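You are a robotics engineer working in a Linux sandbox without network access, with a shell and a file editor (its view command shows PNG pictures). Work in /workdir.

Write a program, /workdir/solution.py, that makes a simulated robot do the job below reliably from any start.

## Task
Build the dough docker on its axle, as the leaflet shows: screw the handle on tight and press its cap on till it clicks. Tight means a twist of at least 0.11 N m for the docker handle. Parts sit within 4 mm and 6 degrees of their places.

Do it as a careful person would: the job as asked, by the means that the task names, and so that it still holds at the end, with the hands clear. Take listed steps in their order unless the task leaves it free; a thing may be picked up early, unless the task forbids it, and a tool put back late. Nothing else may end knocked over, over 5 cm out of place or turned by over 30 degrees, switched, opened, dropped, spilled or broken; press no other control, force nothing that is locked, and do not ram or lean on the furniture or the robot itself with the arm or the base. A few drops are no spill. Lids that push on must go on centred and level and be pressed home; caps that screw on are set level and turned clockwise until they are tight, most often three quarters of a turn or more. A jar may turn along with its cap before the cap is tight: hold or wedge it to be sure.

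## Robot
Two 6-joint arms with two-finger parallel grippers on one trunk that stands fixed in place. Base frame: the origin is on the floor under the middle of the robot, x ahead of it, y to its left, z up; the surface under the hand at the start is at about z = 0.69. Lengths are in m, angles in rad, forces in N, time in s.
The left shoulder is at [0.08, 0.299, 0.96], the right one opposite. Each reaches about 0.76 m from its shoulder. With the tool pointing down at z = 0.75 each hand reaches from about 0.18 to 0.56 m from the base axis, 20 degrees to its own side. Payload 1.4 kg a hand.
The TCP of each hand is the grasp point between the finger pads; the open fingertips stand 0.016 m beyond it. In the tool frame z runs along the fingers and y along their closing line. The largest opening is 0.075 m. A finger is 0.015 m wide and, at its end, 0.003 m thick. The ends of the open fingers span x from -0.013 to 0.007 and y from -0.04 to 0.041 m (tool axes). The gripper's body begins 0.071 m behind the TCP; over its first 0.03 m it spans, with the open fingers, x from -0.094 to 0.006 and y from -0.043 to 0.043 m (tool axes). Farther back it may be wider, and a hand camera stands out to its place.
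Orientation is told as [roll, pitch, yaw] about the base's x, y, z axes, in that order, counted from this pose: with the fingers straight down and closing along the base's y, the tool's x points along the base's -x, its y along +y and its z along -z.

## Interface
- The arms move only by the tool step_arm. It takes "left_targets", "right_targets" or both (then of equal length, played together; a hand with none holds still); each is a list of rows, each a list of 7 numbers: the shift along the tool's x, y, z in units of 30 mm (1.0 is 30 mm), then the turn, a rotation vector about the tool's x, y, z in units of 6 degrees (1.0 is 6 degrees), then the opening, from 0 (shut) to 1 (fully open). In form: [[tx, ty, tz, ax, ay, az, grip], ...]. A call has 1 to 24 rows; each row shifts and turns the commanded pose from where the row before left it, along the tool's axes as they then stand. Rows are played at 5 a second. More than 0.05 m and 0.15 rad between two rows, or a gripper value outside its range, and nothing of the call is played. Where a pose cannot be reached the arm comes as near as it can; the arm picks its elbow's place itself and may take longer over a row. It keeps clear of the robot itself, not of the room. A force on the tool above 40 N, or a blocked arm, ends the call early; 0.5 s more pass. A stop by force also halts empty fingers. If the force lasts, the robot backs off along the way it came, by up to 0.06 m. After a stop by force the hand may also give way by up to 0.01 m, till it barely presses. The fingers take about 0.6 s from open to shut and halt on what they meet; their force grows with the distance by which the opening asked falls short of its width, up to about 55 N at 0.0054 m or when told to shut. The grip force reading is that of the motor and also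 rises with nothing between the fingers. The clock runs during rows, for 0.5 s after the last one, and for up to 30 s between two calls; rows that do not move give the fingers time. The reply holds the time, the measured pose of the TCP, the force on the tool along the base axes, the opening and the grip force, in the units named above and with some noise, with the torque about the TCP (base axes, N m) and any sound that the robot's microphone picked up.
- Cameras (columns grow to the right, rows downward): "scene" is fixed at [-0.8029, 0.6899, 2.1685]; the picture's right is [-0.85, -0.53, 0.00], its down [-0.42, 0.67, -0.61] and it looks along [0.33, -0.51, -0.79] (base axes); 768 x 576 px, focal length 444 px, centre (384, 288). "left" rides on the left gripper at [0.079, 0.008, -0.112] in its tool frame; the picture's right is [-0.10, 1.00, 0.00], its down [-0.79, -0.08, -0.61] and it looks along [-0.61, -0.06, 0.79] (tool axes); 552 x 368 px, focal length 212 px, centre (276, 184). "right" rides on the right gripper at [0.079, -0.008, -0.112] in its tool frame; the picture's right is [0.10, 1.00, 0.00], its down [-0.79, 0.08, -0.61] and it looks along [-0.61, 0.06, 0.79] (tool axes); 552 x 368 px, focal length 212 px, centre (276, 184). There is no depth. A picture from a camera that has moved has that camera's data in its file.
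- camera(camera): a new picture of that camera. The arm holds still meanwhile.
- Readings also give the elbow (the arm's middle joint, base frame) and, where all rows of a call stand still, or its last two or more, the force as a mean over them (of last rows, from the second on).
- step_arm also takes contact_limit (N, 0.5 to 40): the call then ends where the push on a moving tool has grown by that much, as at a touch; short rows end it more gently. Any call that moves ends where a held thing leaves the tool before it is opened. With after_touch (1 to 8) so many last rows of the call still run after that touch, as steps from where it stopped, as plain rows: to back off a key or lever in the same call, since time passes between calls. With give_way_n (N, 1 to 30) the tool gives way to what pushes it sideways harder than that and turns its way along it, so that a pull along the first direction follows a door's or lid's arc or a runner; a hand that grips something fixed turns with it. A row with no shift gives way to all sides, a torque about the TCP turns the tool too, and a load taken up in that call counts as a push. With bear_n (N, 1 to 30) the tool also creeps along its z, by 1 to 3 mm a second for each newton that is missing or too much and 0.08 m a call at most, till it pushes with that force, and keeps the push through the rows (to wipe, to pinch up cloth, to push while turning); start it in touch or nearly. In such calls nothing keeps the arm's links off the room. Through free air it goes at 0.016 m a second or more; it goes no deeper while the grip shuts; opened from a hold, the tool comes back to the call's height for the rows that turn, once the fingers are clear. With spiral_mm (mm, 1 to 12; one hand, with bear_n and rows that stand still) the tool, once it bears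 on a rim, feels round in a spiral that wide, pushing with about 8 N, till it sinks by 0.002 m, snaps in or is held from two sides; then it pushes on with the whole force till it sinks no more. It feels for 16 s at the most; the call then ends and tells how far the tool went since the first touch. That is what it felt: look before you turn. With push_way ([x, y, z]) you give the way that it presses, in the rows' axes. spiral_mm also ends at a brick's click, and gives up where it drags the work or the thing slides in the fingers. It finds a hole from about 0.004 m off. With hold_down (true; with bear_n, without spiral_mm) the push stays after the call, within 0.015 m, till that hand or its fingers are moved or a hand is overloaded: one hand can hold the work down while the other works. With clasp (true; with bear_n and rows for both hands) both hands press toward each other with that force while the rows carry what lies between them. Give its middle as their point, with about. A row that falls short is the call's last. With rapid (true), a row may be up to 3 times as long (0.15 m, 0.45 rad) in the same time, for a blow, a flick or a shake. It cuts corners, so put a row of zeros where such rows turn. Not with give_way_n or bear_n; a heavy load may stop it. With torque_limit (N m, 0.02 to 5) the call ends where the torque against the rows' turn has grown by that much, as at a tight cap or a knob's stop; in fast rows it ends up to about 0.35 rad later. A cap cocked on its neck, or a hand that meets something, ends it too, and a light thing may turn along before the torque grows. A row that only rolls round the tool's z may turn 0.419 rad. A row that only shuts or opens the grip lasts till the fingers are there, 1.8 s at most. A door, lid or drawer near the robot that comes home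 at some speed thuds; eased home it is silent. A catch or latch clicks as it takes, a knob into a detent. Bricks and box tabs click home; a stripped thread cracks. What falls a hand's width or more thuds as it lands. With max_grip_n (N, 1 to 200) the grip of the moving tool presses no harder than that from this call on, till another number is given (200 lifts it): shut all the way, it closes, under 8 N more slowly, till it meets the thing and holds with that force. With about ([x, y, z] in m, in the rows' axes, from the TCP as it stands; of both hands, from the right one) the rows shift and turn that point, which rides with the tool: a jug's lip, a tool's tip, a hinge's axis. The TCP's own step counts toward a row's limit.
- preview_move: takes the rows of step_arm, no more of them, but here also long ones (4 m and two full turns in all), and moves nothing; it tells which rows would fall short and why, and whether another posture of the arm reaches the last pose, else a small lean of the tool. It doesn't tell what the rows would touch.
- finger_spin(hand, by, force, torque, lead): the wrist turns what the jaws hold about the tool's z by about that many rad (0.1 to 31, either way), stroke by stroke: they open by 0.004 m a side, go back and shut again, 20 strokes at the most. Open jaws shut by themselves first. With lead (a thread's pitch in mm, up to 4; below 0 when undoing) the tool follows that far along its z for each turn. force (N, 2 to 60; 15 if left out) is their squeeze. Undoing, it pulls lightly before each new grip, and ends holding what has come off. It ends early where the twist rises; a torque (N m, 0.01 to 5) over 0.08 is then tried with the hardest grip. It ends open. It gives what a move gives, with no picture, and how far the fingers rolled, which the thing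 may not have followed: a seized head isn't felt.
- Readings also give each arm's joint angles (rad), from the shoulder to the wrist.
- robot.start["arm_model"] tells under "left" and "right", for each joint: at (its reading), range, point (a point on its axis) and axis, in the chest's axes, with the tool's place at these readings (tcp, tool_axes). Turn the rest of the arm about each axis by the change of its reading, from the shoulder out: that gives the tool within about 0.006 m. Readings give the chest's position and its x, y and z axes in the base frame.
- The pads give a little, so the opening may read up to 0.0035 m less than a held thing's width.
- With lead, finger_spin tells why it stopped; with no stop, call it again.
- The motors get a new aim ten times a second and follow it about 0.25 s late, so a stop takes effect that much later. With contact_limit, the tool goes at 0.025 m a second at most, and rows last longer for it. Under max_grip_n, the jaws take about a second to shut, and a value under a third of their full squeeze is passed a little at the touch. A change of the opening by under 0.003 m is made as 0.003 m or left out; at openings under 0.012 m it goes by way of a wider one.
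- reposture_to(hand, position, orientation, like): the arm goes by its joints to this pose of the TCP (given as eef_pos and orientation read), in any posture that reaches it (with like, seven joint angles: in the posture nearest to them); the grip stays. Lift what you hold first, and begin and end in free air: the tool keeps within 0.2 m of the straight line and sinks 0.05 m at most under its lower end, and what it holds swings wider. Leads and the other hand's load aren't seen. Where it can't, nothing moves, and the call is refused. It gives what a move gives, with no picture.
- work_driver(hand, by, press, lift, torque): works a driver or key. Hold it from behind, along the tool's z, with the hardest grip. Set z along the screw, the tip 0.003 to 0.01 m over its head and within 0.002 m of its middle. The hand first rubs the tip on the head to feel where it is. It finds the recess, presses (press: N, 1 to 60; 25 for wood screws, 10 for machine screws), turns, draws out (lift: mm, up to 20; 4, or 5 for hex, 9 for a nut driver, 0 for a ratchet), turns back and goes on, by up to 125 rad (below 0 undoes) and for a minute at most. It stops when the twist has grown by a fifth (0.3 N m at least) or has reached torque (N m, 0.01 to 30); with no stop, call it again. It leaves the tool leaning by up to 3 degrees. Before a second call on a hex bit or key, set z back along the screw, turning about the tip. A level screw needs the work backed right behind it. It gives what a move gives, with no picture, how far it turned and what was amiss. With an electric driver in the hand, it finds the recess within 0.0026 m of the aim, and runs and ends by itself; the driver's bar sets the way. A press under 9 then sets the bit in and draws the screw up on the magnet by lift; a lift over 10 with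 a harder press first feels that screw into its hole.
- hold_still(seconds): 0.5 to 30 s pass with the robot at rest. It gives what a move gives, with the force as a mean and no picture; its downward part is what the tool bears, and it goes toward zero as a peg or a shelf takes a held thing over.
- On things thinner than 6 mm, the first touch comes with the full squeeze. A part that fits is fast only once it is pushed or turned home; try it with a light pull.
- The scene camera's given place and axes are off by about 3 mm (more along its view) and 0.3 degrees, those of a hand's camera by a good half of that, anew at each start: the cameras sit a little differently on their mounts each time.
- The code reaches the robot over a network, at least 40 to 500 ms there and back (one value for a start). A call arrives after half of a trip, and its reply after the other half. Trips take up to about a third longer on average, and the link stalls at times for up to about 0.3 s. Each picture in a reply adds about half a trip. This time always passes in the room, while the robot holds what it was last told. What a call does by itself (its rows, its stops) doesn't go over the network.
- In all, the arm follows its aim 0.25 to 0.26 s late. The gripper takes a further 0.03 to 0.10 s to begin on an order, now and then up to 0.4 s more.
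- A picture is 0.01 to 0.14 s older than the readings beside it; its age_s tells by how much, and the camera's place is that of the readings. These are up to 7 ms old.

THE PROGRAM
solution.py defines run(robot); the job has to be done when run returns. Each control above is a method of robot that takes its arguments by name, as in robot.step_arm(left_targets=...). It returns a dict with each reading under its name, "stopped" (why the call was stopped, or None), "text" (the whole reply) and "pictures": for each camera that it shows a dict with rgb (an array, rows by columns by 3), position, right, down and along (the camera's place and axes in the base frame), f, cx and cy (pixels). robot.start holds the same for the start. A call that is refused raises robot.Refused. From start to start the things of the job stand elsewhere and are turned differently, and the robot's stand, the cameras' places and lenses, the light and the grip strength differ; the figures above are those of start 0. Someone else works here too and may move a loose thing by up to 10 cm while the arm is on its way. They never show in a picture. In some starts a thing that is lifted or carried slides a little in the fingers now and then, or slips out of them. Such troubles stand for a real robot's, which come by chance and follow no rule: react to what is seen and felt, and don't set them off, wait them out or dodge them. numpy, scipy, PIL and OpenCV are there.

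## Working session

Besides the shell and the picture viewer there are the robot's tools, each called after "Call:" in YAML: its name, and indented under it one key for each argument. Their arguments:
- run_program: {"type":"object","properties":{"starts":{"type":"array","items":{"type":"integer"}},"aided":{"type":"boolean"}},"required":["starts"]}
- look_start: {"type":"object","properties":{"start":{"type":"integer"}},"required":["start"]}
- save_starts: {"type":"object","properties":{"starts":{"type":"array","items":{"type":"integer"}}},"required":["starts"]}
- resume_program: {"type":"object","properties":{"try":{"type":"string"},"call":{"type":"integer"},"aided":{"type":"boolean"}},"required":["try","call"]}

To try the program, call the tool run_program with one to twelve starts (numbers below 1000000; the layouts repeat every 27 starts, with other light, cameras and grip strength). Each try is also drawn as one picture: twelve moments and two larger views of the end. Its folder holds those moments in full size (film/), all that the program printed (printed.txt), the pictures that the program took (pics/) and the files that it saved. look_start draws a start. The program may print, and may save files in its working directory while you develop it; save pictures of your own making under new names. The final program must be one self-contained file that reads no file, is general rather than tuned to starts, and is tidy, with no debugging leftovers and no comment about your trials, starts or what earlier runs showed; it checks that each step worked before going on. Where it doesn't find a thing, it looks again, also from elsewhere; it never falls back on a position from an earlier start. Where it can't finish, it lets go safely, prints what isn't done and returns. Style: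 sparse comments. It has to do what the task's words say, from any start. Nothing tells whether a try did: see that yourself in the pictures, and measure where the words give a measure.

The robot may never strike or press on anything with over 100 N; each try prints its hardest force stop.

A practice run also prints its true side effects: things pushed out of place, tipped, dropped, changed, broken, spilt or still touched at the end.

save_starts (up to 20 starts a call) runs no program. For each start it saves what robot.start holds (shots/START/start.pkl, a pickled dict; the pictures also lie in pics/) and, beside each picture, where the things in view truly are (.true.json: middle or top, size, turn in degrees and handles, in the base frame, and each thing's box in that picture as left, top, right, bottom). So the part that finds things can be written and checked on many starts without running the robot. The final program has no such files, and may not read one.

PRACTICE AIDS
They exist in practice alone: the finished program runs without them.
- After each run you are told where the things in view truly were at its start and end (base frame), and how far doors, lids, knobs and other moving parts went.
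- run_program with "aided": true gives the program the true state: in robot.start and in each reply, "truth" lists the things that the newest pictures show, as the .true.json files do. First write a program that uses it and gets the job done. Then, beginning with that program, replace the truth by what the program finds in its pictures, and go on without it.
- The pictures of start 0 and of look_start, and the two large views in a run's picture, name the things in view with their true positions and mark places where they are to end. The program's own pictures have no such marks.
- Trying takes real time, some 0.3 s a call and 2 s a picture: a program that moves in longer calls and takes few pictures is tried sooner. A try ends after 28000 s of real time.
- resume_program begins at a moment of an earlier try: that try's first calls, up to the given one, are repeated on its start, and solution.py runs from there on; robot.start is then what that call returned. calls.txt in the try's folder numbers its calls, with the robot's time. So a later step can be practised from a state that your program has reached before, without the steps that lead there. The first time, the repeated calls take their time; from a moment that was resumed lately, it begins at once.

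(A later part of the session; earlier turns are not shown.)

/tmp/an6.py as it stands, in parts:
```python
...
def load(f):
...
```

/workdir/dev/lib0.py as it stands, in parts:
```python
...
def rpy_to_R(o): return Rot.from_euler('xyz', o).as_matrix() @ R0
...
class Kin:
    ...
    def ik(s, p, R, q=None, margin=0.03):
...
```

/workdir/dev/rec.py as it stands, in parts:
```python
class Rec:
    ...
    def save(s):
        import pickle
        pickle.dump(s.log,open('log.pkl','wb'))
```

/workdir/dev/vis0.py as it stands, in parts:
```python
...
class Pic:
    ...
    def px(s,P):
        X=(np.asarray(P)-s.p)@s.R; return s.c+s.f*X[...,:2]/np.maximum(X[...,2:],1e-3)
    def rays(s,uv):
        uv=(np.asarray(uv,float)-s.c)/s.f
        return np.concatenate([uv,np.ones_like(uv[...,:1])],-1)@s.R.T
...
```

View /tmp/z5.png

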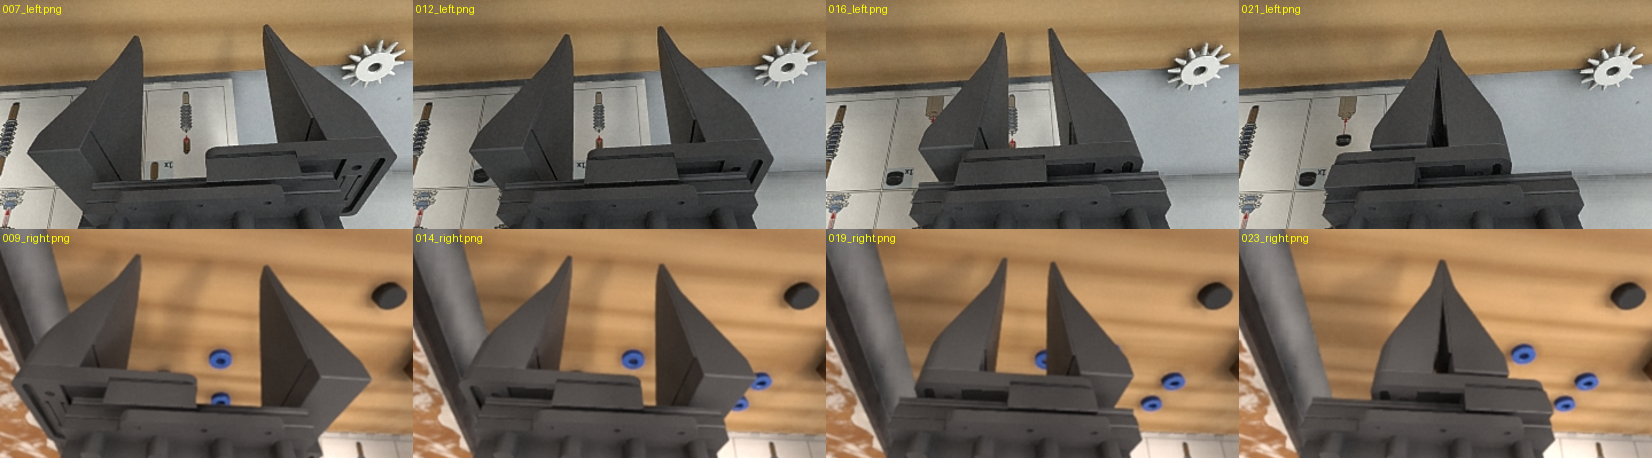

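```bash
cd /workdir/dev; cat > /tmp/an7.py <<'E'
import sys; sys.path.insert(0,'/workdir/dev')
from lib0 import *
from vis0 import *
from scipy.ndimage import map_coordinates
from PIL import Image
np.set_printoptions(linewidth=200,suppress=True,precision=2)
def tips(lum,guess):
    out=[]
    for u0,v0 in guess:
        u0,v0=int(round(u0)),int(round(v0))
        w=lum[v0-8:v0+22,u0-18:u0+19]
        dark=np.median(np.sort(w[-8:].ravel())[:60]); bg=np.median(w[:,np.r_[0:3,-3:0]],1)[:,None]
        a=np.clip((0.8*bg+0.2*dark-w)/(0.6*(bg-dark)),0,1)
        wd=a.sum(1); c=(a*np.arange(-18,19)).sum(1)/np.maximum(wd,1e-3)
        k=np.where((wd>5)&(wd<12))[0]
        if len(k)<5: return None
        f=np.polyfit(k,wd[k],1); v=(8-f[1])/f[0]
        if np.abs(np.polyval(f,k)-wd[k]).max()>1: return None
        out.append([u0+np.polyval(np.polyfit(k,c[k],1),v),v0-8+v])
    return np.array(out)
def tf(r,side,c):
    pic=Pic(c); p=np.array(r[side+'_eef_pos']);R=rpy_to_R(r[side+'_orientation']); pic.p=R.T@(pic.p-p); pic.R=R.T@pic.R; return pic
def place(pic,t,half):
    d=pic.rays(t); A=np.zeros((6,5)); 
    for i in range(2): A[3*i:3*i+3,:3]=np.eye(3); A[3*i:3*i+3,3+i]=-d[i]
    b=np.r_[pic.p+[0,half,0],pic.p-[0,half,0]]; return np.linalg.lstsq(A,b,rcond=None)[0][:3]
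for side in ('left','right'):
    O=[]
    for s in range(29):
        r=pickle.load(open(f'/workdir/shots/{s}/start.pkl','rb')); pic=tf(r,side,r['pictures'][side])
        t=tips(pic.rgb.mean(2),pic.px(np.array([[0.004,-0.039,0.014],[0.004,0.039,0.014]])))
        if t is not None: O.append(np.r_[t.ravel(),place(pic,t,0.0395)*1e3,pic.p*1e3])
    O=np.array(O); print(side,len(O),O.mean(0),O.std(0),sep='\n')
log=pickle.load(open('/workdir/runs/006_start0/log.pkl','rb')); ims=[]
V=np.array([[0.0045,0,0.017],[-0.002,0,0.017],[0.0045,0.003,0.017],[0.005,0.011,-0.012],[0.005,0,-0.012],[-0.016,0,-0.008],[-0.016,0.011,-0.008],
 [0.005,0.028,-0.034],[0.005,0,-0.06],[-0.012,0.038,-0.06],[-0.06,0,-0.06],[0.005,0.02,-0.06]])
for n,kw,r in log:
    if n=='step_arm': last=r
    if n=='camera':
        side=kw['camera']; pic=tf(last,side,r['pictures'][side]); h=last[side+'_width']/2
        if h>0.01:
            t=tips(pic.rgb.mean(2),pic.px(np.array([[0.004,-h-.002,0.014],[0.004,h+.002,0.014]]))); print(side,h,None if t is None else (t.ravel(),place(pic,t,h+.002)*1e3))
        im=cv2.resize(pic.rgb.astype(np.uint8)[130:330,100:460],None,fx=2,fy=2)
        for sg in (1,-1):
            for G in (V[:7],V[3:]):
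                uv=(pic.px((G+[0,h,0])*[1,sg,1])-[100,130])*2; cv2.polylines(im,[cv2.convexHull(uv.astype(np.int32))],True,(0,255,0))
        ims.append(im)
Image.fromarray(np.vstack([np.hstack(ims[0:2]),np.hstack(ims[4:6])])).save('/tmp/z6.png')
E
python3 /tmp/an7.py
```

```text
left
7
[ 219.87  163.03  334.18  154.3     3.37    1.1    13.8    79.05    8.19 -112.02]
[1.35 2.34 1.38 1.27 1.15 0.82 1.24 0.62 0.51 0.14]
right
8
[ 222.29  140.31  323.87  176.51   19.46   -1.35   -8.99   79.2    -7.98 -112.26]
[15.68 36.82 30.41 44.03 20.34  4.74 33.36  0.7   0.69  0.14]
left 0.0375 (array([217.47, 164.57, 332.82, 155.67]), array([ 4.35, -0.4 , 11.86]))
right 0.0375 (array([218.02, 156.63, 332.37, 165.79]), array([ 1.57,  1.08, 12.33]))
left 0.0265 (array([232.85, 164.12, 316.51, 157.74]), array([ 4.27, -0.34, 10.97]))
right 0.0265 (array([233.89, 159.35, 317.16, 165.24]), array([ 1.53,  0.68, 10.74]))
left 0.013 (array([251.96, 163.85, 297.45, 162.83]), array([ 5.45, -0.32,  6.55]))
right 0.013 (array([253.05, 162.96, 298.3 , 164.88]), array([3.06, 0.51, 6.34]))
```

View /tmp/z6.png

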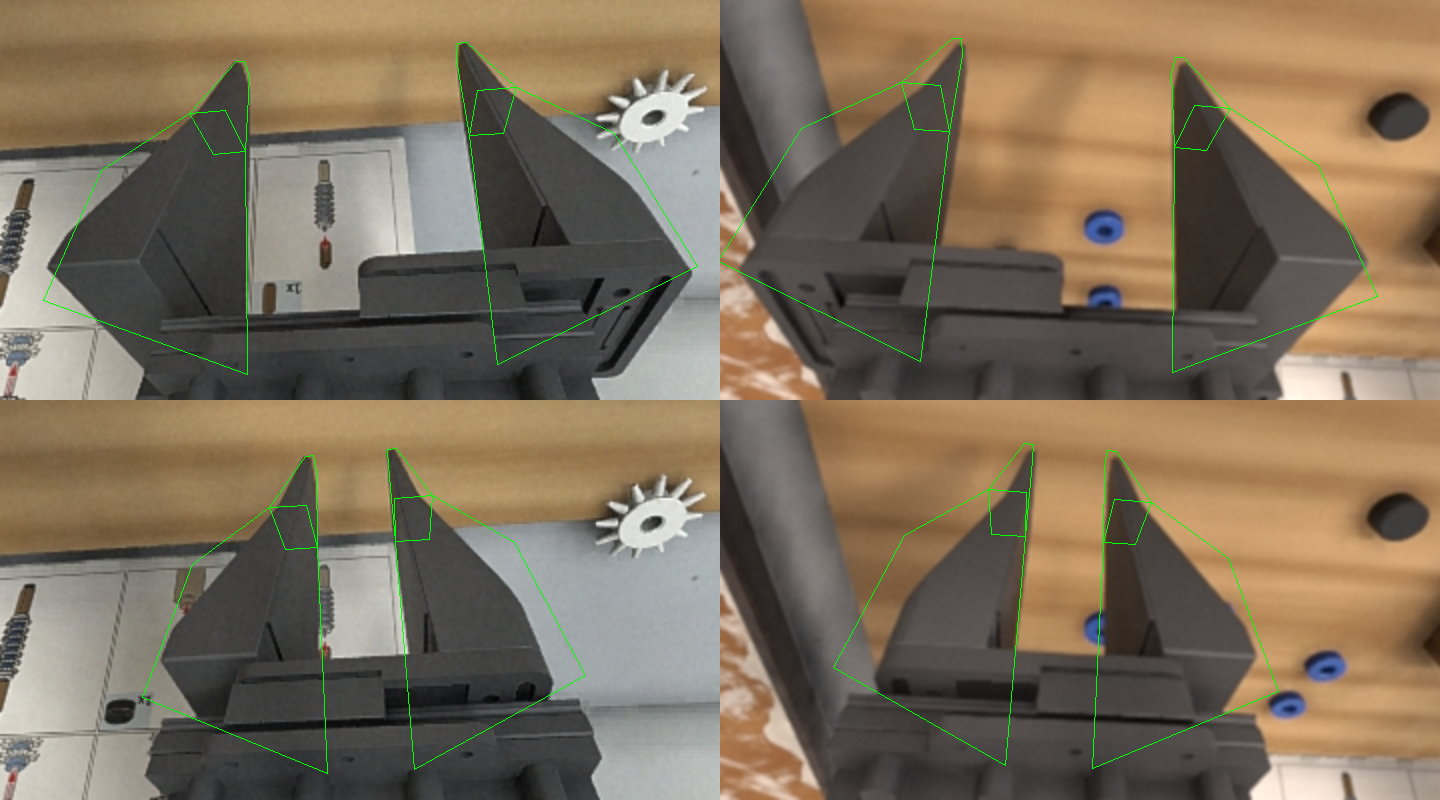

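```bash
cd /workdir/dev; cat > /tmp/an8.py <<'E'
import sys; sys.path.insert(0,'/workdir/dev')
from lib0 import *
np.set_printoptions(linewidth=200,suppress=True,precision=3)
for st in (0,3):
    log=pickle.load(open(f'/workdir/runs/005_start{st}/log.pkl','rb'))
    s=log[0][2]; K={k:Kin(s,k) for k in ('left','right')}; n0=0
    for i,(n,kw,r) in enumerate(log):
        if n=='note':
            _,side,p,R=r; rr=log[i-1][2]
            q=np.array(rr[side+'_joint angles'])[[0,1,3,4,5,6]]
            qc,e=K[side].ik(p,R,q,0)
            if np.abs(qc-q).max()>0.08 and n0<5:
                n0+=1; print(st,i,side,p,q,qc,round(e,4),'|'.join(l for l in rr['text'].split('\n') if not l.startswith(('left_','right_','chest','clock'))))
E
python3 /tmp/an8.py
```

```text
0 504 right [ 0.49  -0.092  0.888] [0.45  0.873 0.956 1.183 1.587 0.103] [0.445 0.992 0.711 1.317 1.585 0.112] 0.0 right joints allow a turn about the tool's z of: [1.92, -2.269]
0 506 right [ 0.49  -0.092  0.888] [0.452 0.703 1.267 0.89  1.595 0.105] [0.452 0.77  1.114 0.987 1.603 0.115] 0.0 right joints allow a turn about the tool's z of: [1.92, -2.269]
0 508 right [ 0.49  -0.092  0.888] [0.45  0.817 1.007 1.068 1.593 0.103] [0.445 0.992 0.712 1.317 1.585 0.112] 0.0 right joints allow a turn about the tool's z of: [1.92, -2.269]
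0 510 right [ 0.49  -0.092  0.888] [0.499 0.853 0.948 1.147 1.721 0.152] [0.494 1.039 0.629 1.378 1.738 0.163] 0.0001 right joints allow a turn about the tool's z of: [1.92, -2.269]
0 512 right [ 0.49  -0.092  0.888] [0.456 0.852 0.965 1.14  1.62  0.134] [0.445 0.992 0.711 1.317 1.585 0.112] 0.0 right joints allow a turn about the tool's z of: [1.92, -2.269]
3 504 right [ 0.49  -0.092  0.888] [0.449 0.874 0.969 1.176 1.59  0.101] [0.446 0.991 0.713 1.317 1.584 0.113] 0.0 right joints allow a turn about the tool's z of: [1.92, -2.269]
3 506 right [ 0.49  -0.092  0.888] [0.452 0.7   1.271 0.881 1.599 0.105] [0.452 0.77  1.115 0.987 1.603 0.115] 0.0 right joints allow a turn about the tool's z of: [1.92, -2.269]
3 508 right [ 0.49  -0.092  0.888] [0.45  0.813 1.016 1.059 1.597 0.105] [0.446 0.991 0.713 1.317 1.584 0.113] 0.0 right joints allow a turn about the tool's z of: [1.92, -2.269]
3 510 right [ 0.49  -0.092  0.888] [0.494 0.852 0.953 1.14  1.719 0.145] [0.494 1.038 0.63  1.377 1.738 0.164] 0.0001 right joints allow a turn about the tool's z of: [1.92, -2.269]
3 512 right [ 0.49  -0.092  0.888] [0.454 0.848 0.967 1.136 1.62  0.131] [0.446 0.991 0.713 1.317 1.584 0.113] 0.0 right joints allow a turn about the tool's z of: [1.92, -2.269]
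```

```bash
cd /workdir; ls; ls dev runs; cat dev/lib0.py; cat dev/rec.py
```

```text
dev
pics
runs
shots
solution.py
start0
dev:
e1.py
e2.py
e3.py
e4.py
lib0.py
mont.py
rec.py
vis0.py

runs:
003_start0
004_start0
005_start0
005_start1
005_start3
006_start0
import numpy as np, cv2, pickle
from scipy.spatial.transform import Rotation as Rot
R0 = np.diag([-1., 1., -1.])
def rpy_to_R(o): return Rot.from_euler('xyz', o).as_matrix() @ R0
def R_to_rpy(R): return Rot.from_matrix(R @ R0.T).as_euler('xyz')
def rv(v): return Rot.from_rotvec(v).as_matrix()
def logR(R): return Rot.from_matrix(R).as_rotvec()
def tool(yaw=0, lean=0, roll=0):
    return rv([0,0,yaw]) @ rv([0,-lean,0]) @ R0 @ rv([0,0,roll])
class Kin:
    def __init__(s, start, side):
        m = start['arm_model'][side]
        k = [0,1,3,4,5,6]
        s.at = np.array(m['at'])[k]; s.lim = np.array(m['range'])[k]
        C = np.array(start['chest axes']).T; c = np.array(start['chest position'])
        s.pt = np.array(m['point'])[k] @ C.T + c
        s.ax = np.array(m['axis'])[k] @ C.T; s.ax /= np.linalg.norm(s.ax,axis=1)[:,None]
        s.p = C @ np.array(m['tcp']) + c
        s.R = C @ np.array(m['tool_axes']).T
    def fk(s, q, jac=False):
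        R = np.eye(3); t = np.zeros(3); P=[]; A=[]
        for i in range(6):
            P.append(R @ s.pt[i] + t); A.append(R @ s.ax[i])
            Ri = cv2.Rodrigues(s.ax[i]*(q[i]-s.at[i]))[0]
            t = R @ (s.pt[i] - Ri @ s.pt[i]) + t; R = R @ Ri
        p = R @ s.p + t
        if jac:
            P=np.array(P);A=np.array(A)
            return p, R @ s.R, np.vstack([np.cross(A, p-P).T, A.T]), P
        return p, R @ s.R
    def ik(s, p, R, q=None, margin=0.03):
        q = s.at.copy() if q is None else np.array(q,float)
        for _ in range(60):
            pp, RR, J, _ = s.fk(q, True)
            e = np.r_[p-pp, 0.2*cv2.Rodrigues(R @ RR.T)[0].ravel()]
            if np.linalg.norm(e) < 1e-4: break
            J[3:] *= 0.2
            dq = J.T @ np.linalg.solve(J @ J.T + 1e-4*np.eye(6), e)
            dq *= min(1, 0.4/np.abs(dq).max())
            q = np.clip(q+dq, s.lim[:,0]+margin, s.lim[:,1]-margin)
        return q, np.linalg.norm(e)
class Arm:
    def __init__(s, robot, side):
        s.robot=robot; s.side=side; s.kin=Kin(robot.start, side); s.read(robot.start); s.grip=1.0
        s.cp, s.cR = s.p.copy(), s.R.copy()
    def read(s, r):
        s.r=r; s.p=np.array(r[s.side+'_eef_pos']); s.R=rpy_to_R(r[s.side+'_orientation'])
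        s.q=np.array(r[s.side+'_joint angles'])[[0,1,3,4,5,6]]; s.w=r[s.side+'_width']
        s.F=np.array(r[s.side+'_contact_force'])
    def rows(s, p0,R0_,p,R,grip,step=0.03,astep=0.12,n=None):
        w=logR(R0_.T@R)
        n=n or max(1,int(np.ceil(max(np.linalg.norm(p-p0)/step,np.linalg.norm(w)/astep))))
        out=[];Rc=R0_
        for i in range(n):
            out.append([*(Rc.T@(p-p0)/n/0.03),*(w/n/np.radians(6)),grip]); Rc=Rc@rv(w/n)
        return [[float(x) for x in r] for r in out]
    def play(s, rows, **kw):
        for i in range(0,len(rows),24):
            s.read(s.robot.step_arm(**{s.side+'_targets':rows[i:i+24]},**kw))
            if s.r['stopped']: print('STOPPED',s.r['stopped']); break
        return s.r
    def go(s,p,R,grip=None,step=0.03,**kw):
        if grip is not None: s.grip=grip
        p=np.array(p,float)
        s.play(s.rows(s.cp,s.cR,p,R,s.grip,step),**kw); s.cp,s.cR=p,R
        print(s.side,'go',p.round(4),'err',(1000*(s.p-p)).round(1),np.degrees(logR(s.R@R.T)).round(2),'F',s.F,'q',s.q,'t',s.r['clock'])
    def pic(s):
        r=s.robot.camera(camera=s.side); return r['pictures'][s.side]
class Rec:
    def __init__(s, robot):
        s._r=robot; s.start=robot.start; s.Refused=robot.Refused; s.log=[('start',{},robot.start)]
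    def __getattr__(s,n):
        f=getattr(s._r,n)
        def g(**kw):
            r=f(**kw); s.log.append((n,kw,r)); return r
        return g
    def note(s,*a): s.log.append(('note',{},a))
    def save(s):
        import pickle
        pickle.dump(s.log,open('log.pkl','wb'))
```

```bash
cd /workdir; cat dev/vis0.py; cat dev/mont.py; cat /tmp/an5.py; cat /tmp/an4.py | head -60
```

```text
import numpy as np, cv2
from scipy.optimize import least_squares
from lib0 import rv, logR
SHAPES = {'wheel': (0.0171, 0.0054, 0.009), 'spacer': (0.0129, 0.0053, 0.007), 'flange': (0.02, 0.0054, 0.009), 'cap': (0.0125, 0, 0.012)}
class Pic:
    def __init__(s,c):
        s.rgb=c['rgb'].astype(np.float32); s.f=c['f']; s.c=np.array([c['cx'],c['cy']])-0.5
        s.R=np.array([c['right'],c['down'],c['along']]).T; u,_,v=np.linalg.svd(s.R); s.R=u@v; s.p=np.array(c['position'],float)
        s.free=np.ones(s.rgb.shape[:2],bool)
    def px(s,P):
        X=(np.asarray(P)-s.p)@s.R; return s.c+s.f*X[...,:2]/np.maximum(X[...,2:],1e-3)
    def rays(s,uv):
        uv=(np.asarray(uv,float)-s.c)/s.f
        return np.concatenate([uv,np.ones_like(uv[...,:1])],-1)@s.R.T
    def hit(s,uv,z):
        d=s.rays(uv); return s.p+d*((z-s.p[2])/d[...,2:])
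def soft(f,blur):
    gy,gx=np.gradient(f)
    return 0.5+0.5*np.tanh(0.85*f/(np.hypot(gx,gy)+1e-9)/blur)
def layers(shape,pins,o,d,spin,blur):
    R,r,h=shape[:3]
    s=d[...,0]/d[...,2]+1j*d[...,1]/d[...,2]; c=o[0]+1j*o[1]
    m=c-o[2]*s; a=m+s*h/2; b=m-s*h/2
    t=np.clip(((a*np.conj(a-b)).real)/(np.abs(a-b)**2+1e-12),0,1)
    A,B=np.abs(a),np.abs(b)
    top=soft(R-A,blur); sil=np.maximum(soft(R-np.abs(a+t*(b-a)),blur),top)
    side=sil-top; out=[]
    shade=np.exp(-np.maximum(B-R,0)/0.006)
    if pins:
        ang=np.round((np.angle(m)-spin)/(np.pi/6))*(np.pi/6)+spin
        e=np.exp(-1j*ang); w=m*e; k=(s*e).imag
        lat=np.abs(w.imag)/np.sqrt(1+k*k); rho=w.real-(s*e).real*k*w.imag/(1+k*k)
        f=np.minimum(0.001+(0.028-rho)*0.12-lat,0.028-rho)
        px=np.abs(np.gradient(m,axis=1))
        pin=(0.5+0.5*np.tanh(0.85*f/px/blur))*(1-top)*(1-side*(1-soft(np.abs(m)-R,blur)))
        out.append(pin); side=side*(1-pin); sil=top+side+pin
    if r:
        hole=soft(r-A,blur); floor=np.minimum(hole,soft(r-B,blur))
        out+=[floor,hole-floor]; top=top-hole
    return [top,side]+out,1-sil,shade
def fit(pic,kind,P,up=np.eye(3),mode='plane',shape=None,spin=None,blur=0.9,ret=False):
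    shape=np.array(shape or SHAPES[kind]); pins=kind=='wheel'
    Ro=(0.028 if pins else shape[0])+0.005
    th=np.linspace(0,2*np.pi,24)
    ring=np.array([[Ro*np.cos(t),Ro*np.sin(t),z] for t in th for z in(-0.007,0.007)])@up.T+P
    uv=pic.px(ring); H,W=pic.free.shape
    lo=np.maximum(np.floor(uv.min(0)-2),0).astype(int); hi=np.minimum(np.ceil(uv.max(0)+2),[W-1,H-1]).astype(int)
    if (hi-lo<6).any(): return None
    U,V=np.meshgrid(np.arange(lo[0],hi[0]+1),np.arange(lo[1],hi[1]+1))
    m=np.zeros(U.shape,np.uint8); cv2.fillConvexPoly(m,cv2.convexHull(np.round(uv-lo).astype(np.int32)),1); m=cv2.dilate(m,np.ones((3,3),np.uint8))>0
    m&=pic.free[V,U]
    if m.sum()<50: return None
    I=pic.rgb[V,U][m]; D=pic.rays(np.stack([U,V],-1)); x=(U-U.mean())/U.shape[1]; y=(V-V.mean())/U.shape[0]
    def model(v):
        Q=P+v[:3]*1e-3 if mode!='plane' else P+up[:,:2]@v[:2]*1e-3
        Rr=up@rv([v[5]*.05,v[6]*.05,0]) if mode=='tilt' else up
        sh=shape+v[5:8]*1e-3 if mode=='size' else shape
        if mode=='size': Q=P+up[:,:2]@v[:2]*1e-3
        L,bg,shade=layers(sh,pins,(pic.p-Q)@Rr,D@Rr,v[3]*0.05,blur*np.exp(v[4]*.3))
        A=np.stack([l[m] for l in L+[bg,bg*x,bg*y,bg*shade]],1)
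        C=np.linalg.solve(A.T@A+1e-3*np.eye(A.shape[1]),A.T@I)
        return (A@C-I).ravel(),Q,Rr,C,A
    v=np.zeros(8)
    if pins:
        c=[np.square(model(np.r_[0,0,0,k*1.745,v[4:]])[0]).sum() for k in range(6)]; v[3]=np.argmin(c)*1.745
    act=[0,1,4]+[3]*pins+{'plane':[],'free':[2],'tilt':[2,5,6],'size':[5,6,7]}[mode]
    def res(w):
        v[act]=w; return np.r_[model(v)[0],v[4]*10]
    s=least_squares(res,v[act].copy(),loss='soft_l1',f_scale=15,diff_step=None,max_nfev=15,xtol=1e-3,ftol=1e-4)
    v[act]=s.x; e,Q,Rr,C,A=model(v)
    o=dict(P=Q,R=Rr,v=v,q=e.std()/np.sqrt(I.var(0).mean()),C=C,blur=blur*np.exp(v[4]*.3),uv=pic.px(Q))
    if ret:
        im=pic.rgb[V,U].copy(); sy=im.copy(); sy[m]=A@C; o['img']=np.hstack([im,sy])
    return o
def blobs(pic,z=0.702):
    L=np.log(cv2.GaussianBlur(pic.rgb,(0,0),0.8)+8); c=L[...,0]-L[...,2]
    wood=np.median(c[c>0.35]); out=[]
    n,lab,st,cen=cv2.connectedComponentsWithStats(((c<wood*0.45)).astype(np.uint8))
    for i in range(1,n):
        if st[i,4]<20 or st[i,4]>9000: continue
        x,y,w,h=st[i,:4]
        if x==0 or y==0 or x+w==552 or y+h==368: continue
        m=lab==i; uv=cen[i]; d=pic.rays(uv)
        if d[2]>-0.3: continue
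        P=pic.hit(uv,z+0.0045); depth=(P-pic.p)@pic.R[:,2]
        area=st[i,4]*(depth/pic.f)**2/abs(d[2])*1e6
        cc=np.median(c[m]); lum=np.median(pic.rgb[m].mean(1))
        k=None
        if cc<-0.5 and 300<area<1200: k='spacer'
        elif abs(cc)<0.35 and 750<area<2600 and lum>80:
            hull=cv2.contourArea(cv2.convexHull(np.argwhere(m)[:,::-1].astype(np.int32)))*(depth/pic.f)**2/abs(d[2])*1e6
            k='wheel' if hull>1.15*area else 'flange'
        elif abs(cc)<0.35 and 400<area<1200 and lum<80: k='cap'
        if k: out.append((k,P,uv))
    return out
import sys
from PIL import Image, ImageDraw
out=sys.argv[1]; cols=int(sys.argv[2]); sc=float(sys.argv[3]); fs=sys.argv[4:]
crop=None
if ',' in fs[0]: crop=tuple(map(int,fs[0].split(','))); fs=fs[1:]
rot=False
if fs[0]=='rot': rot=True; fs=fs[1:]
ims=[Image.open(f).convert('RGB') for f in fs]
if crop: ims=[i.crop(crop) for i in ims]
if rot: ims=[i.rotate(180) for i in ims]
ims=[i.resize((int(i.width*sc),int(i.height*sc)),Image.BICUBIC) for i in ims]
w=max(i.width for i in ims);h=max(i.height for i in ims)
W=Image.new('RGB',(w*cols,h*((len(ims)+cols-1)//cols)))
D=ImageDraw.Draw(W)
for k,i in enumerate(ims):
    W.paste(i,((k%cols)*w,(k//cols)*h)); D.text(((k%cols)*w+3,(k//cols)*h+3),fs[k].split('/')[-1],fill='yellow')
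W.save(out)
import sys,time; sys.path.insert(0,'/workdir/dev'); sys.path.insert(0,'/tmp')
from an2 import *
src=open('/tmp/an4.py').read(); exec(src[src.index('def grav'):src.index('for st in (0,1,3)')])
np.set_printoptions(precision=1)
def twist(a,c,p): return np.r_[np.cross(a,p-c),a]
for st in (0,1,3):
    T,out,K=pickle.load(open(f'/tmp/col{st}.pkl','rb'))
    for side in ('left','right'):
        O=[o for o in out if o[1]==side]; N=len(O); qm=np.mean([o[3] for o in O],0)
        B=[]
        for i,_,pic,q,dq,F in O:
            t,J,p=grav(K[side],q); _,R,_,P=K[side].fk(q,True); A=J[3:].T
            b={'off':(J,0.04),'g':(J*t,0.01),'b':(J*np.sign(dq),0.004),'s':(J*(q-qm),0.02),'c':(J*(q-qm)**2,0.02),
               'cam':(np.hstack([np.vstack([pic.R*.002,0*R]),np.array([twist(a,pic.p,p)*.003 for a in pic.R.T]).T]),1),
               'tool':(np.hstack([np.vstack([R*.005,0*R]),np.vstack([0*R,R*.04])]),1),
               'base':(np.hstack([np.vstack([np.eye(3)*.005,0*R]),np.array([twist(a,P[0],p)*.01 for a in np.eye(3)]).T]),1),
               'link':(np.hstack([np.vstack([np.array([P[2]-P[1],P[3]-P[2],p-P[3]]).T*0.01,0*R]),np.array([twist(np.cross(A[j],A[1]) if j in(0,4) else (P[j+1]-P[j])/np.linalg.norm(P[j+1]-P[j]),P[j],p)*.01 for j in (1,2,3)]).T]),1)}
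            B.append((b,p))
        for mode in (['off','g','b','cam'],['off','g','b','cam','tool'],['off','g','b','cam','s'],['off','g','b','cam','base'],['off','g','b','cam','link'],['off','g','b','cam','s','c'],['off','g','b','cam','s','c','base','link','tool']):
            M=[np.hstack([b[m][0]*b[m][1] for m in mode]) for b,p in B]; n=M[0].shape[1]
            def res(v,pr=False):
                r=[]; dl=v[n:].reshape(-1,2)*3e-4
                for (i,_,pic,q,dq,F),m,(b,p) in zip(O,M,B):
                    tw=m@v[:n]; Rr=cv2.Rodrigues(tw[3:])[0]
                    c=Pic.__new__(Pic); c.f=pic.f;c.c=pic.c;c.p=p+tw[:3]+Rr@(pic.p-p); c.R=Rr@pic.R
                    P=np.array([T[j][1]+np.r_[dl[j],0] for j,_ in F]); r.append((c.px(P)-np.array([u for _,u in F])).ravel())
                r=np.concatenate(r)
                if pr: return r
                r=r/0.3
                return np.r_[np.sign(r)*np.sqrt(8*(np.sqrt(1+r*r/4)-1)),v]
            s=least_squares(res,np.zeros(n+2*len(T)),max_nfev=10); r=res(s.x,1)
            o='';k=0
            for m in mode:
                w=B[0][0][m]; d=w[0].shape[1]
                if m==mode[-1] or m=='off': o+=f' {m} {s.x[k:k+d]*(w[1]*1000 if w[1]!=1 else 1)}'
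                k+=d
            print(st,side[0],'rms %.2f mad %.2f cost %.0f'%(r.std(),1.48*np.median(abs(r)),s.cost),o)
import sys,time; sys.path.insert(0,'/workdir/dev'); sys.path.insert(0,'/tmp')
from an2 import *
import os
def collect(st):
    log=pickle.load(open(f'/workdir/runs/005_start{st}/log.pkl','rb'))
    T={}
    for n,kw,r in log:
        if n!='note':
            for t in r.get('truth',[]):
                if t['name'] in NM: T[str(t['centre'])]=(NM[t['name']],np.array(t['centre'][:2]+[0.702+SHAPES[NM[t['name']]][2]/2]))
    T=list(T.values()); out=[]; last=log[0][2]; K={k:Kin(last,k) for k in ('left','right')}
    for i,(n,kw,r) in enumerate(log):
        if n=='step_arm': prev=last; last=r
        if n!='camera': continue
        side=kw['camera']; pic=Pic(r['pictures'][side]); F=[]
        for k,P,uv in blobs(pic):
            d=[np.linalg.norm(P-Q) if kk==k else 9 for kk,Q in T]; j=int(np.argmin(d))
            if d[j]<0.035:
                o=fit(pic,k,P)
                if o and o['q']<0.42: F.append((j,o['uv']))
        q=np.array(last[side+'_joint angles'])[[0,1,3,4,5,6]]; qp=np.array(prev[side+'_joint angles'])[[0,1,3,4,5,6]]
        pic.rgb=None; pic.free=None
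        if F: out.append((i,side,pic,q,q-qp,F))
    return T,out,K
def grav(K,q):
    p,R,J,P=K.fk(q,True); A=J[3:].T
    ms=[(1.0,(P[1]+P[2])/2,1),(1.0,(P[2]+P[3])/2,2),(0.4,P[4],3),(0.35,P[5],4),(0.6,p+R@[-0.04,0,-0.09],5)]
    t=np.zeros(6)
    for m,c,l in ms:
        for j in range(l+1): t[j]+=A[j]@np.cross(c-P[j],[0,0,-9.81*m])
    return t,J,p
for st in (0,1,3):
    f=f'/tmp/col{st}.pkl'
    if not os.path.exists(f): pickle.dump(collect(st),open(f,'wb'))
    T,out,K=pickle.load(open(f,'rb'))
    for side in ('left','right'):
        O=[o for o in out if o[1]==side]; G=[grav(K[side],o[3]) for o in O]; N=len(O)
        def res(v,mode,pr=False):
            r=[]; dl=v[30:30+2*len(T)].reshape(-1,2)
            for k,((i,_,pic,q,dq,F),(t,J,p)) in enumerate(zip(O,G)):
                d=v[:6].copy()
                if 'g' in mode: d+=v[6:12]*t
                if 'b' in mode: d+=v[12:18]*np.sign(dq)
                if 't' in mode: d+=v[24:30]*np.tanh(t/0.1)
                if 'n' in mode: d+=v[30+2*len(T):].reshape(-1,6)[k]
                tw=J@d; Rr=rv(tw[3:])
                c=Pic.__new__(Pic); c.f=pic.f;c.c=pic.c
                c.p=p+tw[:3]+Rr@(pic.p+pic.R@v[18:21]-p); c.R=Rr@pic.R@rv(v[21:24])
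                P=np.array([T[j][1]+np.r_[dl[j],0] for j,_ in F]); r.append((c.px(P)-np.array([u for _,u in F])).ravel())
            r=np.concatenate(r)
            if pr: return r
            return np.r_[r/0.15,v[:6]/0.05,v[6:12]/0.02,v[12:18]/0.02,v[18:21]/0.002,v[21:24]/0.004,v[24:30]/0.02,dl.ravel()/0.0003,v[30+2*len(T):]/0.003]
        for mode in ('','g','gb','gbt'):
            s=least_squares(res,np.zeros(30+2*len(T)),args=(mode,),x_scale=0.001,loss='soft_l1',f_scale=3); v=s.x*1000
            np.set_printoptions(precision=1)
            print(st,side,N,mode.ljust(3),'rms %.2f'%res(s.x,mode,1).std(),'off',v[:6],'g',v[7:11],'b',v[12:18],'t',v[25:30],'cam',v[18:24])
```

View /workdir/start0/pics/000_scene.png

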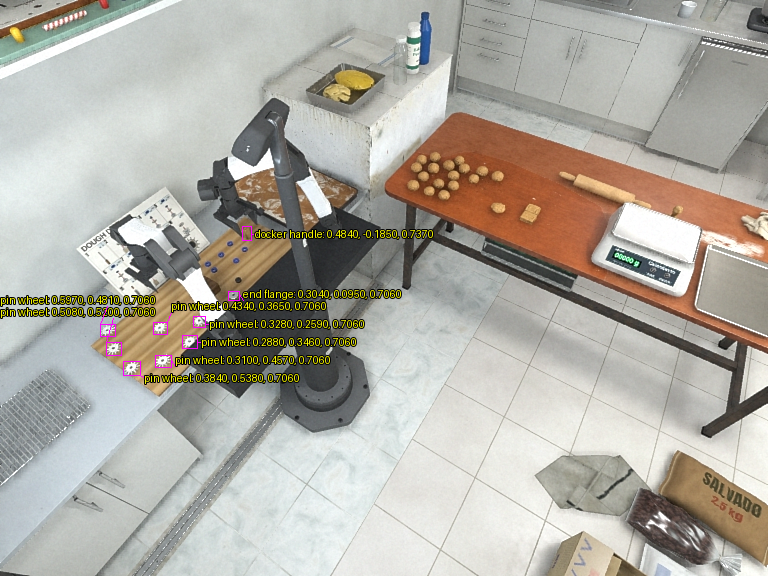

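```bash
cd /workdir; ls runs/004_start0/pics runs/003_start0/pics | head -60; python3 dev/mont.py /tmp/v100.png 3 1 rot $(ls runs/004_start0/pics/*_left.png runs/004_start0/pics/*_right.png | head -12); cat shots/0/pics/*left*.true.json | head -40; python3 - <<'E'
import pickle
s=pickle.load(open('/workdir/shots/0/start.pkl','rb'))
print(s.keys()); print(s['arm_model']); print(s['text'] if 'text' in s else '')
E
```

```text
runs/003_start0/pics:
000_left.json
000_left.png
000_right.json
000_right.png
000_scene.json
000_scene.png
005_left.json
005_left.png
008_left.json
008_left.png
010_left.json
010_left.png
012_left.json
012_left.png
019_right.json
019_right.png
021_right.json
021_right.png
023_right.json
023_right.png
024_scene.json
024_scene.png

runs/004_start0/pics:
000_left.json
000_left.png
000_right.json
000_right.png
000_scene.json
000_scene.png
003_left.json
003_left.png
006_left.json
006_left.png
008_left.json
008_left.png
010_left.json
010_left.png
014_left.json
014_left.png
016_left.json
016_left.png
019_left.json
019_left.png
022_right.json
022_right.png
025_right.json
025_right.png
028_right.json
028_right.png
032_right.json
032_right.png
034_right.json
034_right.png
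038_right.json
038_right.png
040_right.json
040_right.png
041_scene.json
{"time_s": 0.0, "things": [{"name": "end flange", "centre": [0.304, 0.175, 0.706], "size": [0.04, 0.038, 0.009], "yaw": -90.0, "tilt": 0, "foot_top_z": [0.702, 0.711], "box": [181, 35, 210, 67]}, {"name": "pin wheel", "centre": [0.328, 0.259, 0.706], "size": [0.056, 0.056, 0.009], "yaw": 154.0, "tilt": 0, "foot_top_z": [0.702, 0.711], "box": [236, 41, 272, 82]}, {"name": "spacer ring", "centre": [0.519, 0.03, 0.706], "size": [0.026, 0.025, 0.008], "yaw": -56.0, "tilt": 0, "foot_top_z": [0.702, 0.71], "box": [165, 171, 173, 180]}, {"name": "pin wheel", "centre": [0.384, 0.538, 0.706], "size": [0.056, 0.056, 0.009], "yaw": -97.0, "tilt": 0, "foot_top_z": [0.702, 0.711], "box": [412, 60, 450, 98]}, {"name": "spacer ring", "centre": [0.509, -0.04, 0.706], "size": [0.026, 0.025, 0.008], "yaw": -22.0, "tilt": 0, "foot_top_z": [0.702, 0.71], "box": [126, 168, 141, 179]}, {"name": "pin wheel", "centre": [0.508, 0.52, 0.706], "size": [0.056, 0.056, 0.009], "yaw": 39.0, "tilt": 0, "foot_top_z": [0.702, 0.711], "box": [384, 135, 414, 159]}, {"name": "spacer ring", "centre": [0.524, -0.11, 0.706], "size": [0.026, 0.025, 0.008], "yaw": 12.0, "tilt": 0, "foot_top_z": [0.702, 0.71], "box": [100, 176, 115, 187]}, {"name": "pin wheel", "centre": [0.597, 0.481, 0.706], "size": [0.056, 0.056, 0.009], "yaw": 92.0, "tilt": 0, "foot_top_z": [0.702, 0.711], "box": [360, 173, 384, 190]}, {"name": "spacer ring", "centre": [0.471, 0.04, 0.706], "size": [0.026, 0.025, 0.008], "yaw": 120.0, "tilt": 0, "foot_top_z": [0.702, 0.71], "box": [153, 149, 168, 162]}, {"name": "pin wheel", "centre": [0.434, 0.365, 0.706], "size": [0.056, 0.056, 0.009], "yaw": 63.0, "tilt": 0, "foot_top_z": [0.702, 0.711], "box": [307, 105, 338, 135]},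 {"name": "spacer ring", "centre": [0.429, -0.05, 0.706], "size": [0.026, 0.025, 0.008], "yaw": 80.0, "tilt": 0, "foot_top_z": [0.702, 0.71], "box": [97, 135, 115, 148]}, {"name": "pin wheel", "centre": [0.31, 0.457, 0.706], "size": [0.056, 0.056, 0.009], "yaw": -11.0, "tilt": 0, "foot_top_z": [0.702, 0.711], "box": [369, 5, 411, 54]}, {"name": "spacer ring", "centre": [0.444, -0.12, 0.706], "size": [0.026, 0.025, 0.008], "yaw": 114.0, "tilt": 0, "foot_top_z": [0.702, 0.71], "box": [69, 145, 87, 158]}, {"name": "pin wheel", "centre": [0.288, 0.346, 0.706], "size": [0.056, 0.056, 0.009], "yaw": -82.0, "tilt": 0, "foot_top_z": [0.702, 0.711], "box": [291, 0, 332, 46]}, {"name": "end flange", "centre": [0.304, 0.095, 0.706], "size": [0.04, 0.038, 0.009], "yaw": 148.0, "tilt": 0, "foot_top_z": [0.702, 0.711], "box": [128, 43, 160, 74]}, {"name": "docker handle", "centre": [0.484, -0.185, 0.737], "size": [0.027, 0.027, 0.07], "yaw": -90.0, "tilt": 0, "foot_top_z": [0.702, 0.772], "box": [31, 165, 71, 194]}]}dict_keys(['stopped', 'text', 'clock', 'left_eef_pos', 'left_orientation', 'left_contact_force', 'left_ft_torque', 'left_width', 'left_grip_force', 'left_joint angles', 'left_elbow', 'right_eef_pos', 'right_orientation', 'right_contact_force', 'right_ft_torque', 'right_width', 'right_grip_force', 'right_joint angles', 'right_elbow', 'chest position', 'chest axes', 'pictures', 'arm_model'])
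{'left': {'at': [0.04067, 0.22113, 0.0, 1.62543, 1.2905, 1.57184, 0.0178], 'range': [[-2.58309, 3.01942], [-1.53589, 2.05949], [0.0, 0.0], [0.03491, 3.05433], [-1.53589, 1.53589], [0.03491, 3.10669], [-2.05949, 2.05949]], 'point': [[0.06, 0.3, -0.0409], [0.08, 0.2992, 0.0], [0.08, 0.2992, 0.0], [0.1378, 0.2968, 0.2576], [0.3897, 0.2865, 0.2486], [0.4295, 0.2849, 0.1748], [0.3902, 0.2866, 0.1393]], 'axis': [[0.0, 0.0, -1.0], [0.0407, 0.9992, 0.0], [0.0, 0.0, 0.0], [0.0407, 0.9992, 0.0], [0.0407, 0.9992, 0.0], [0.9992, -0.0407, 0.0045], [-0.0046, -0.0008, 1.0]], 'slides': [False, False, False, False, False, False, False], 'tcp': [0.3468, 0.2877, 0.0081], 'tool_axes': [[-0.9997, 0.0229, -0.0045], [0.0229, 0.9997, 0.0009], [0.0046, 0.0008, -1.0]]}, 'right': {'at': [0.77859, 0.31276, 0.0, 1.41651, 1.4097, 1.58232, 0.76585], 'range': [[-2.58309, 3.01942], [-1.53589, 2.05949], [0.0, 0.0], [0.03491, 3.05433], [-1.53589, 1.53589], [0.03491, 3.10669], [-2.05949, 2.05949]], 'point': [[0.06, -0.3, -0.0409], [0.0742, -0.2859, 0.0], [0.0742, -0.2859, 0.0], [0.1321, -0.2289, 0.2512], [0.311, -0.0523, 0.2718], [0.3393, -0.0245, 0.1979], [0.3115, -0.0524, 0.1625]], 'axis': [[0.0, 0.0, 1.0], [-0.7023, 0.7119, 0.0], [0.0, 0.0, 0.0], [-0.7023, 0.7119, 0.0], [-0.7023, 0.7119, 0.0], [-0.7119, -0.7023, -0.0027], [0.01, -0.0063, -0.9999]], 'slides': [False, False, False, False, False, False, False], 'tcp': [0.2689, -0.0538, 0.0311], 'tool_axes': [[-0.9999, -0.0128, -0.0099], [-0.0128, 0.9999, -0.0064], [0.01, -0.0063, -0.9999]]}}
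clock: 0.0
left_eef_pos: [0.347, 0.2875, 0.9682]
left_orientation: [0.002, -0.005, -0.023]
left_contact_force: [-0.3, -0.4, -0.1]
left_ft_torque: [0.0, -0.01, 0.0]
left_width: 0.075
left_grip_force: 0.0
left_joint angles: [0.04, 0.222, 0.0, 1.625, 1.29, 1.573, 0.017]
left_elbow: [0.1381, 0.297, 1.2182]
right_eef_pos: [0.2689, -0.0539, 0.991]
right_orientation: [-0.007, -0.011, 0.012]
right_contact_force: [-0.8, -0.1, 0.2]
right_ft_torque: [-0.03, 0.0, -0.02]
right_width: 0.075
right_grip_force: 0.1
right_joint angles: [0.778, 0.312, 0.0, 1.417, 1.41, 1.583, 0.766]
right_elbow: [0.132, -0.2289, 1.211]
chest position: [-0.0001, 0.0001, 0.96]
chest axes: [[1.0, -0.0004, 0.0], [0.0004, 1.0, 0.0], [0.0, 0.0, 1.0]]
```

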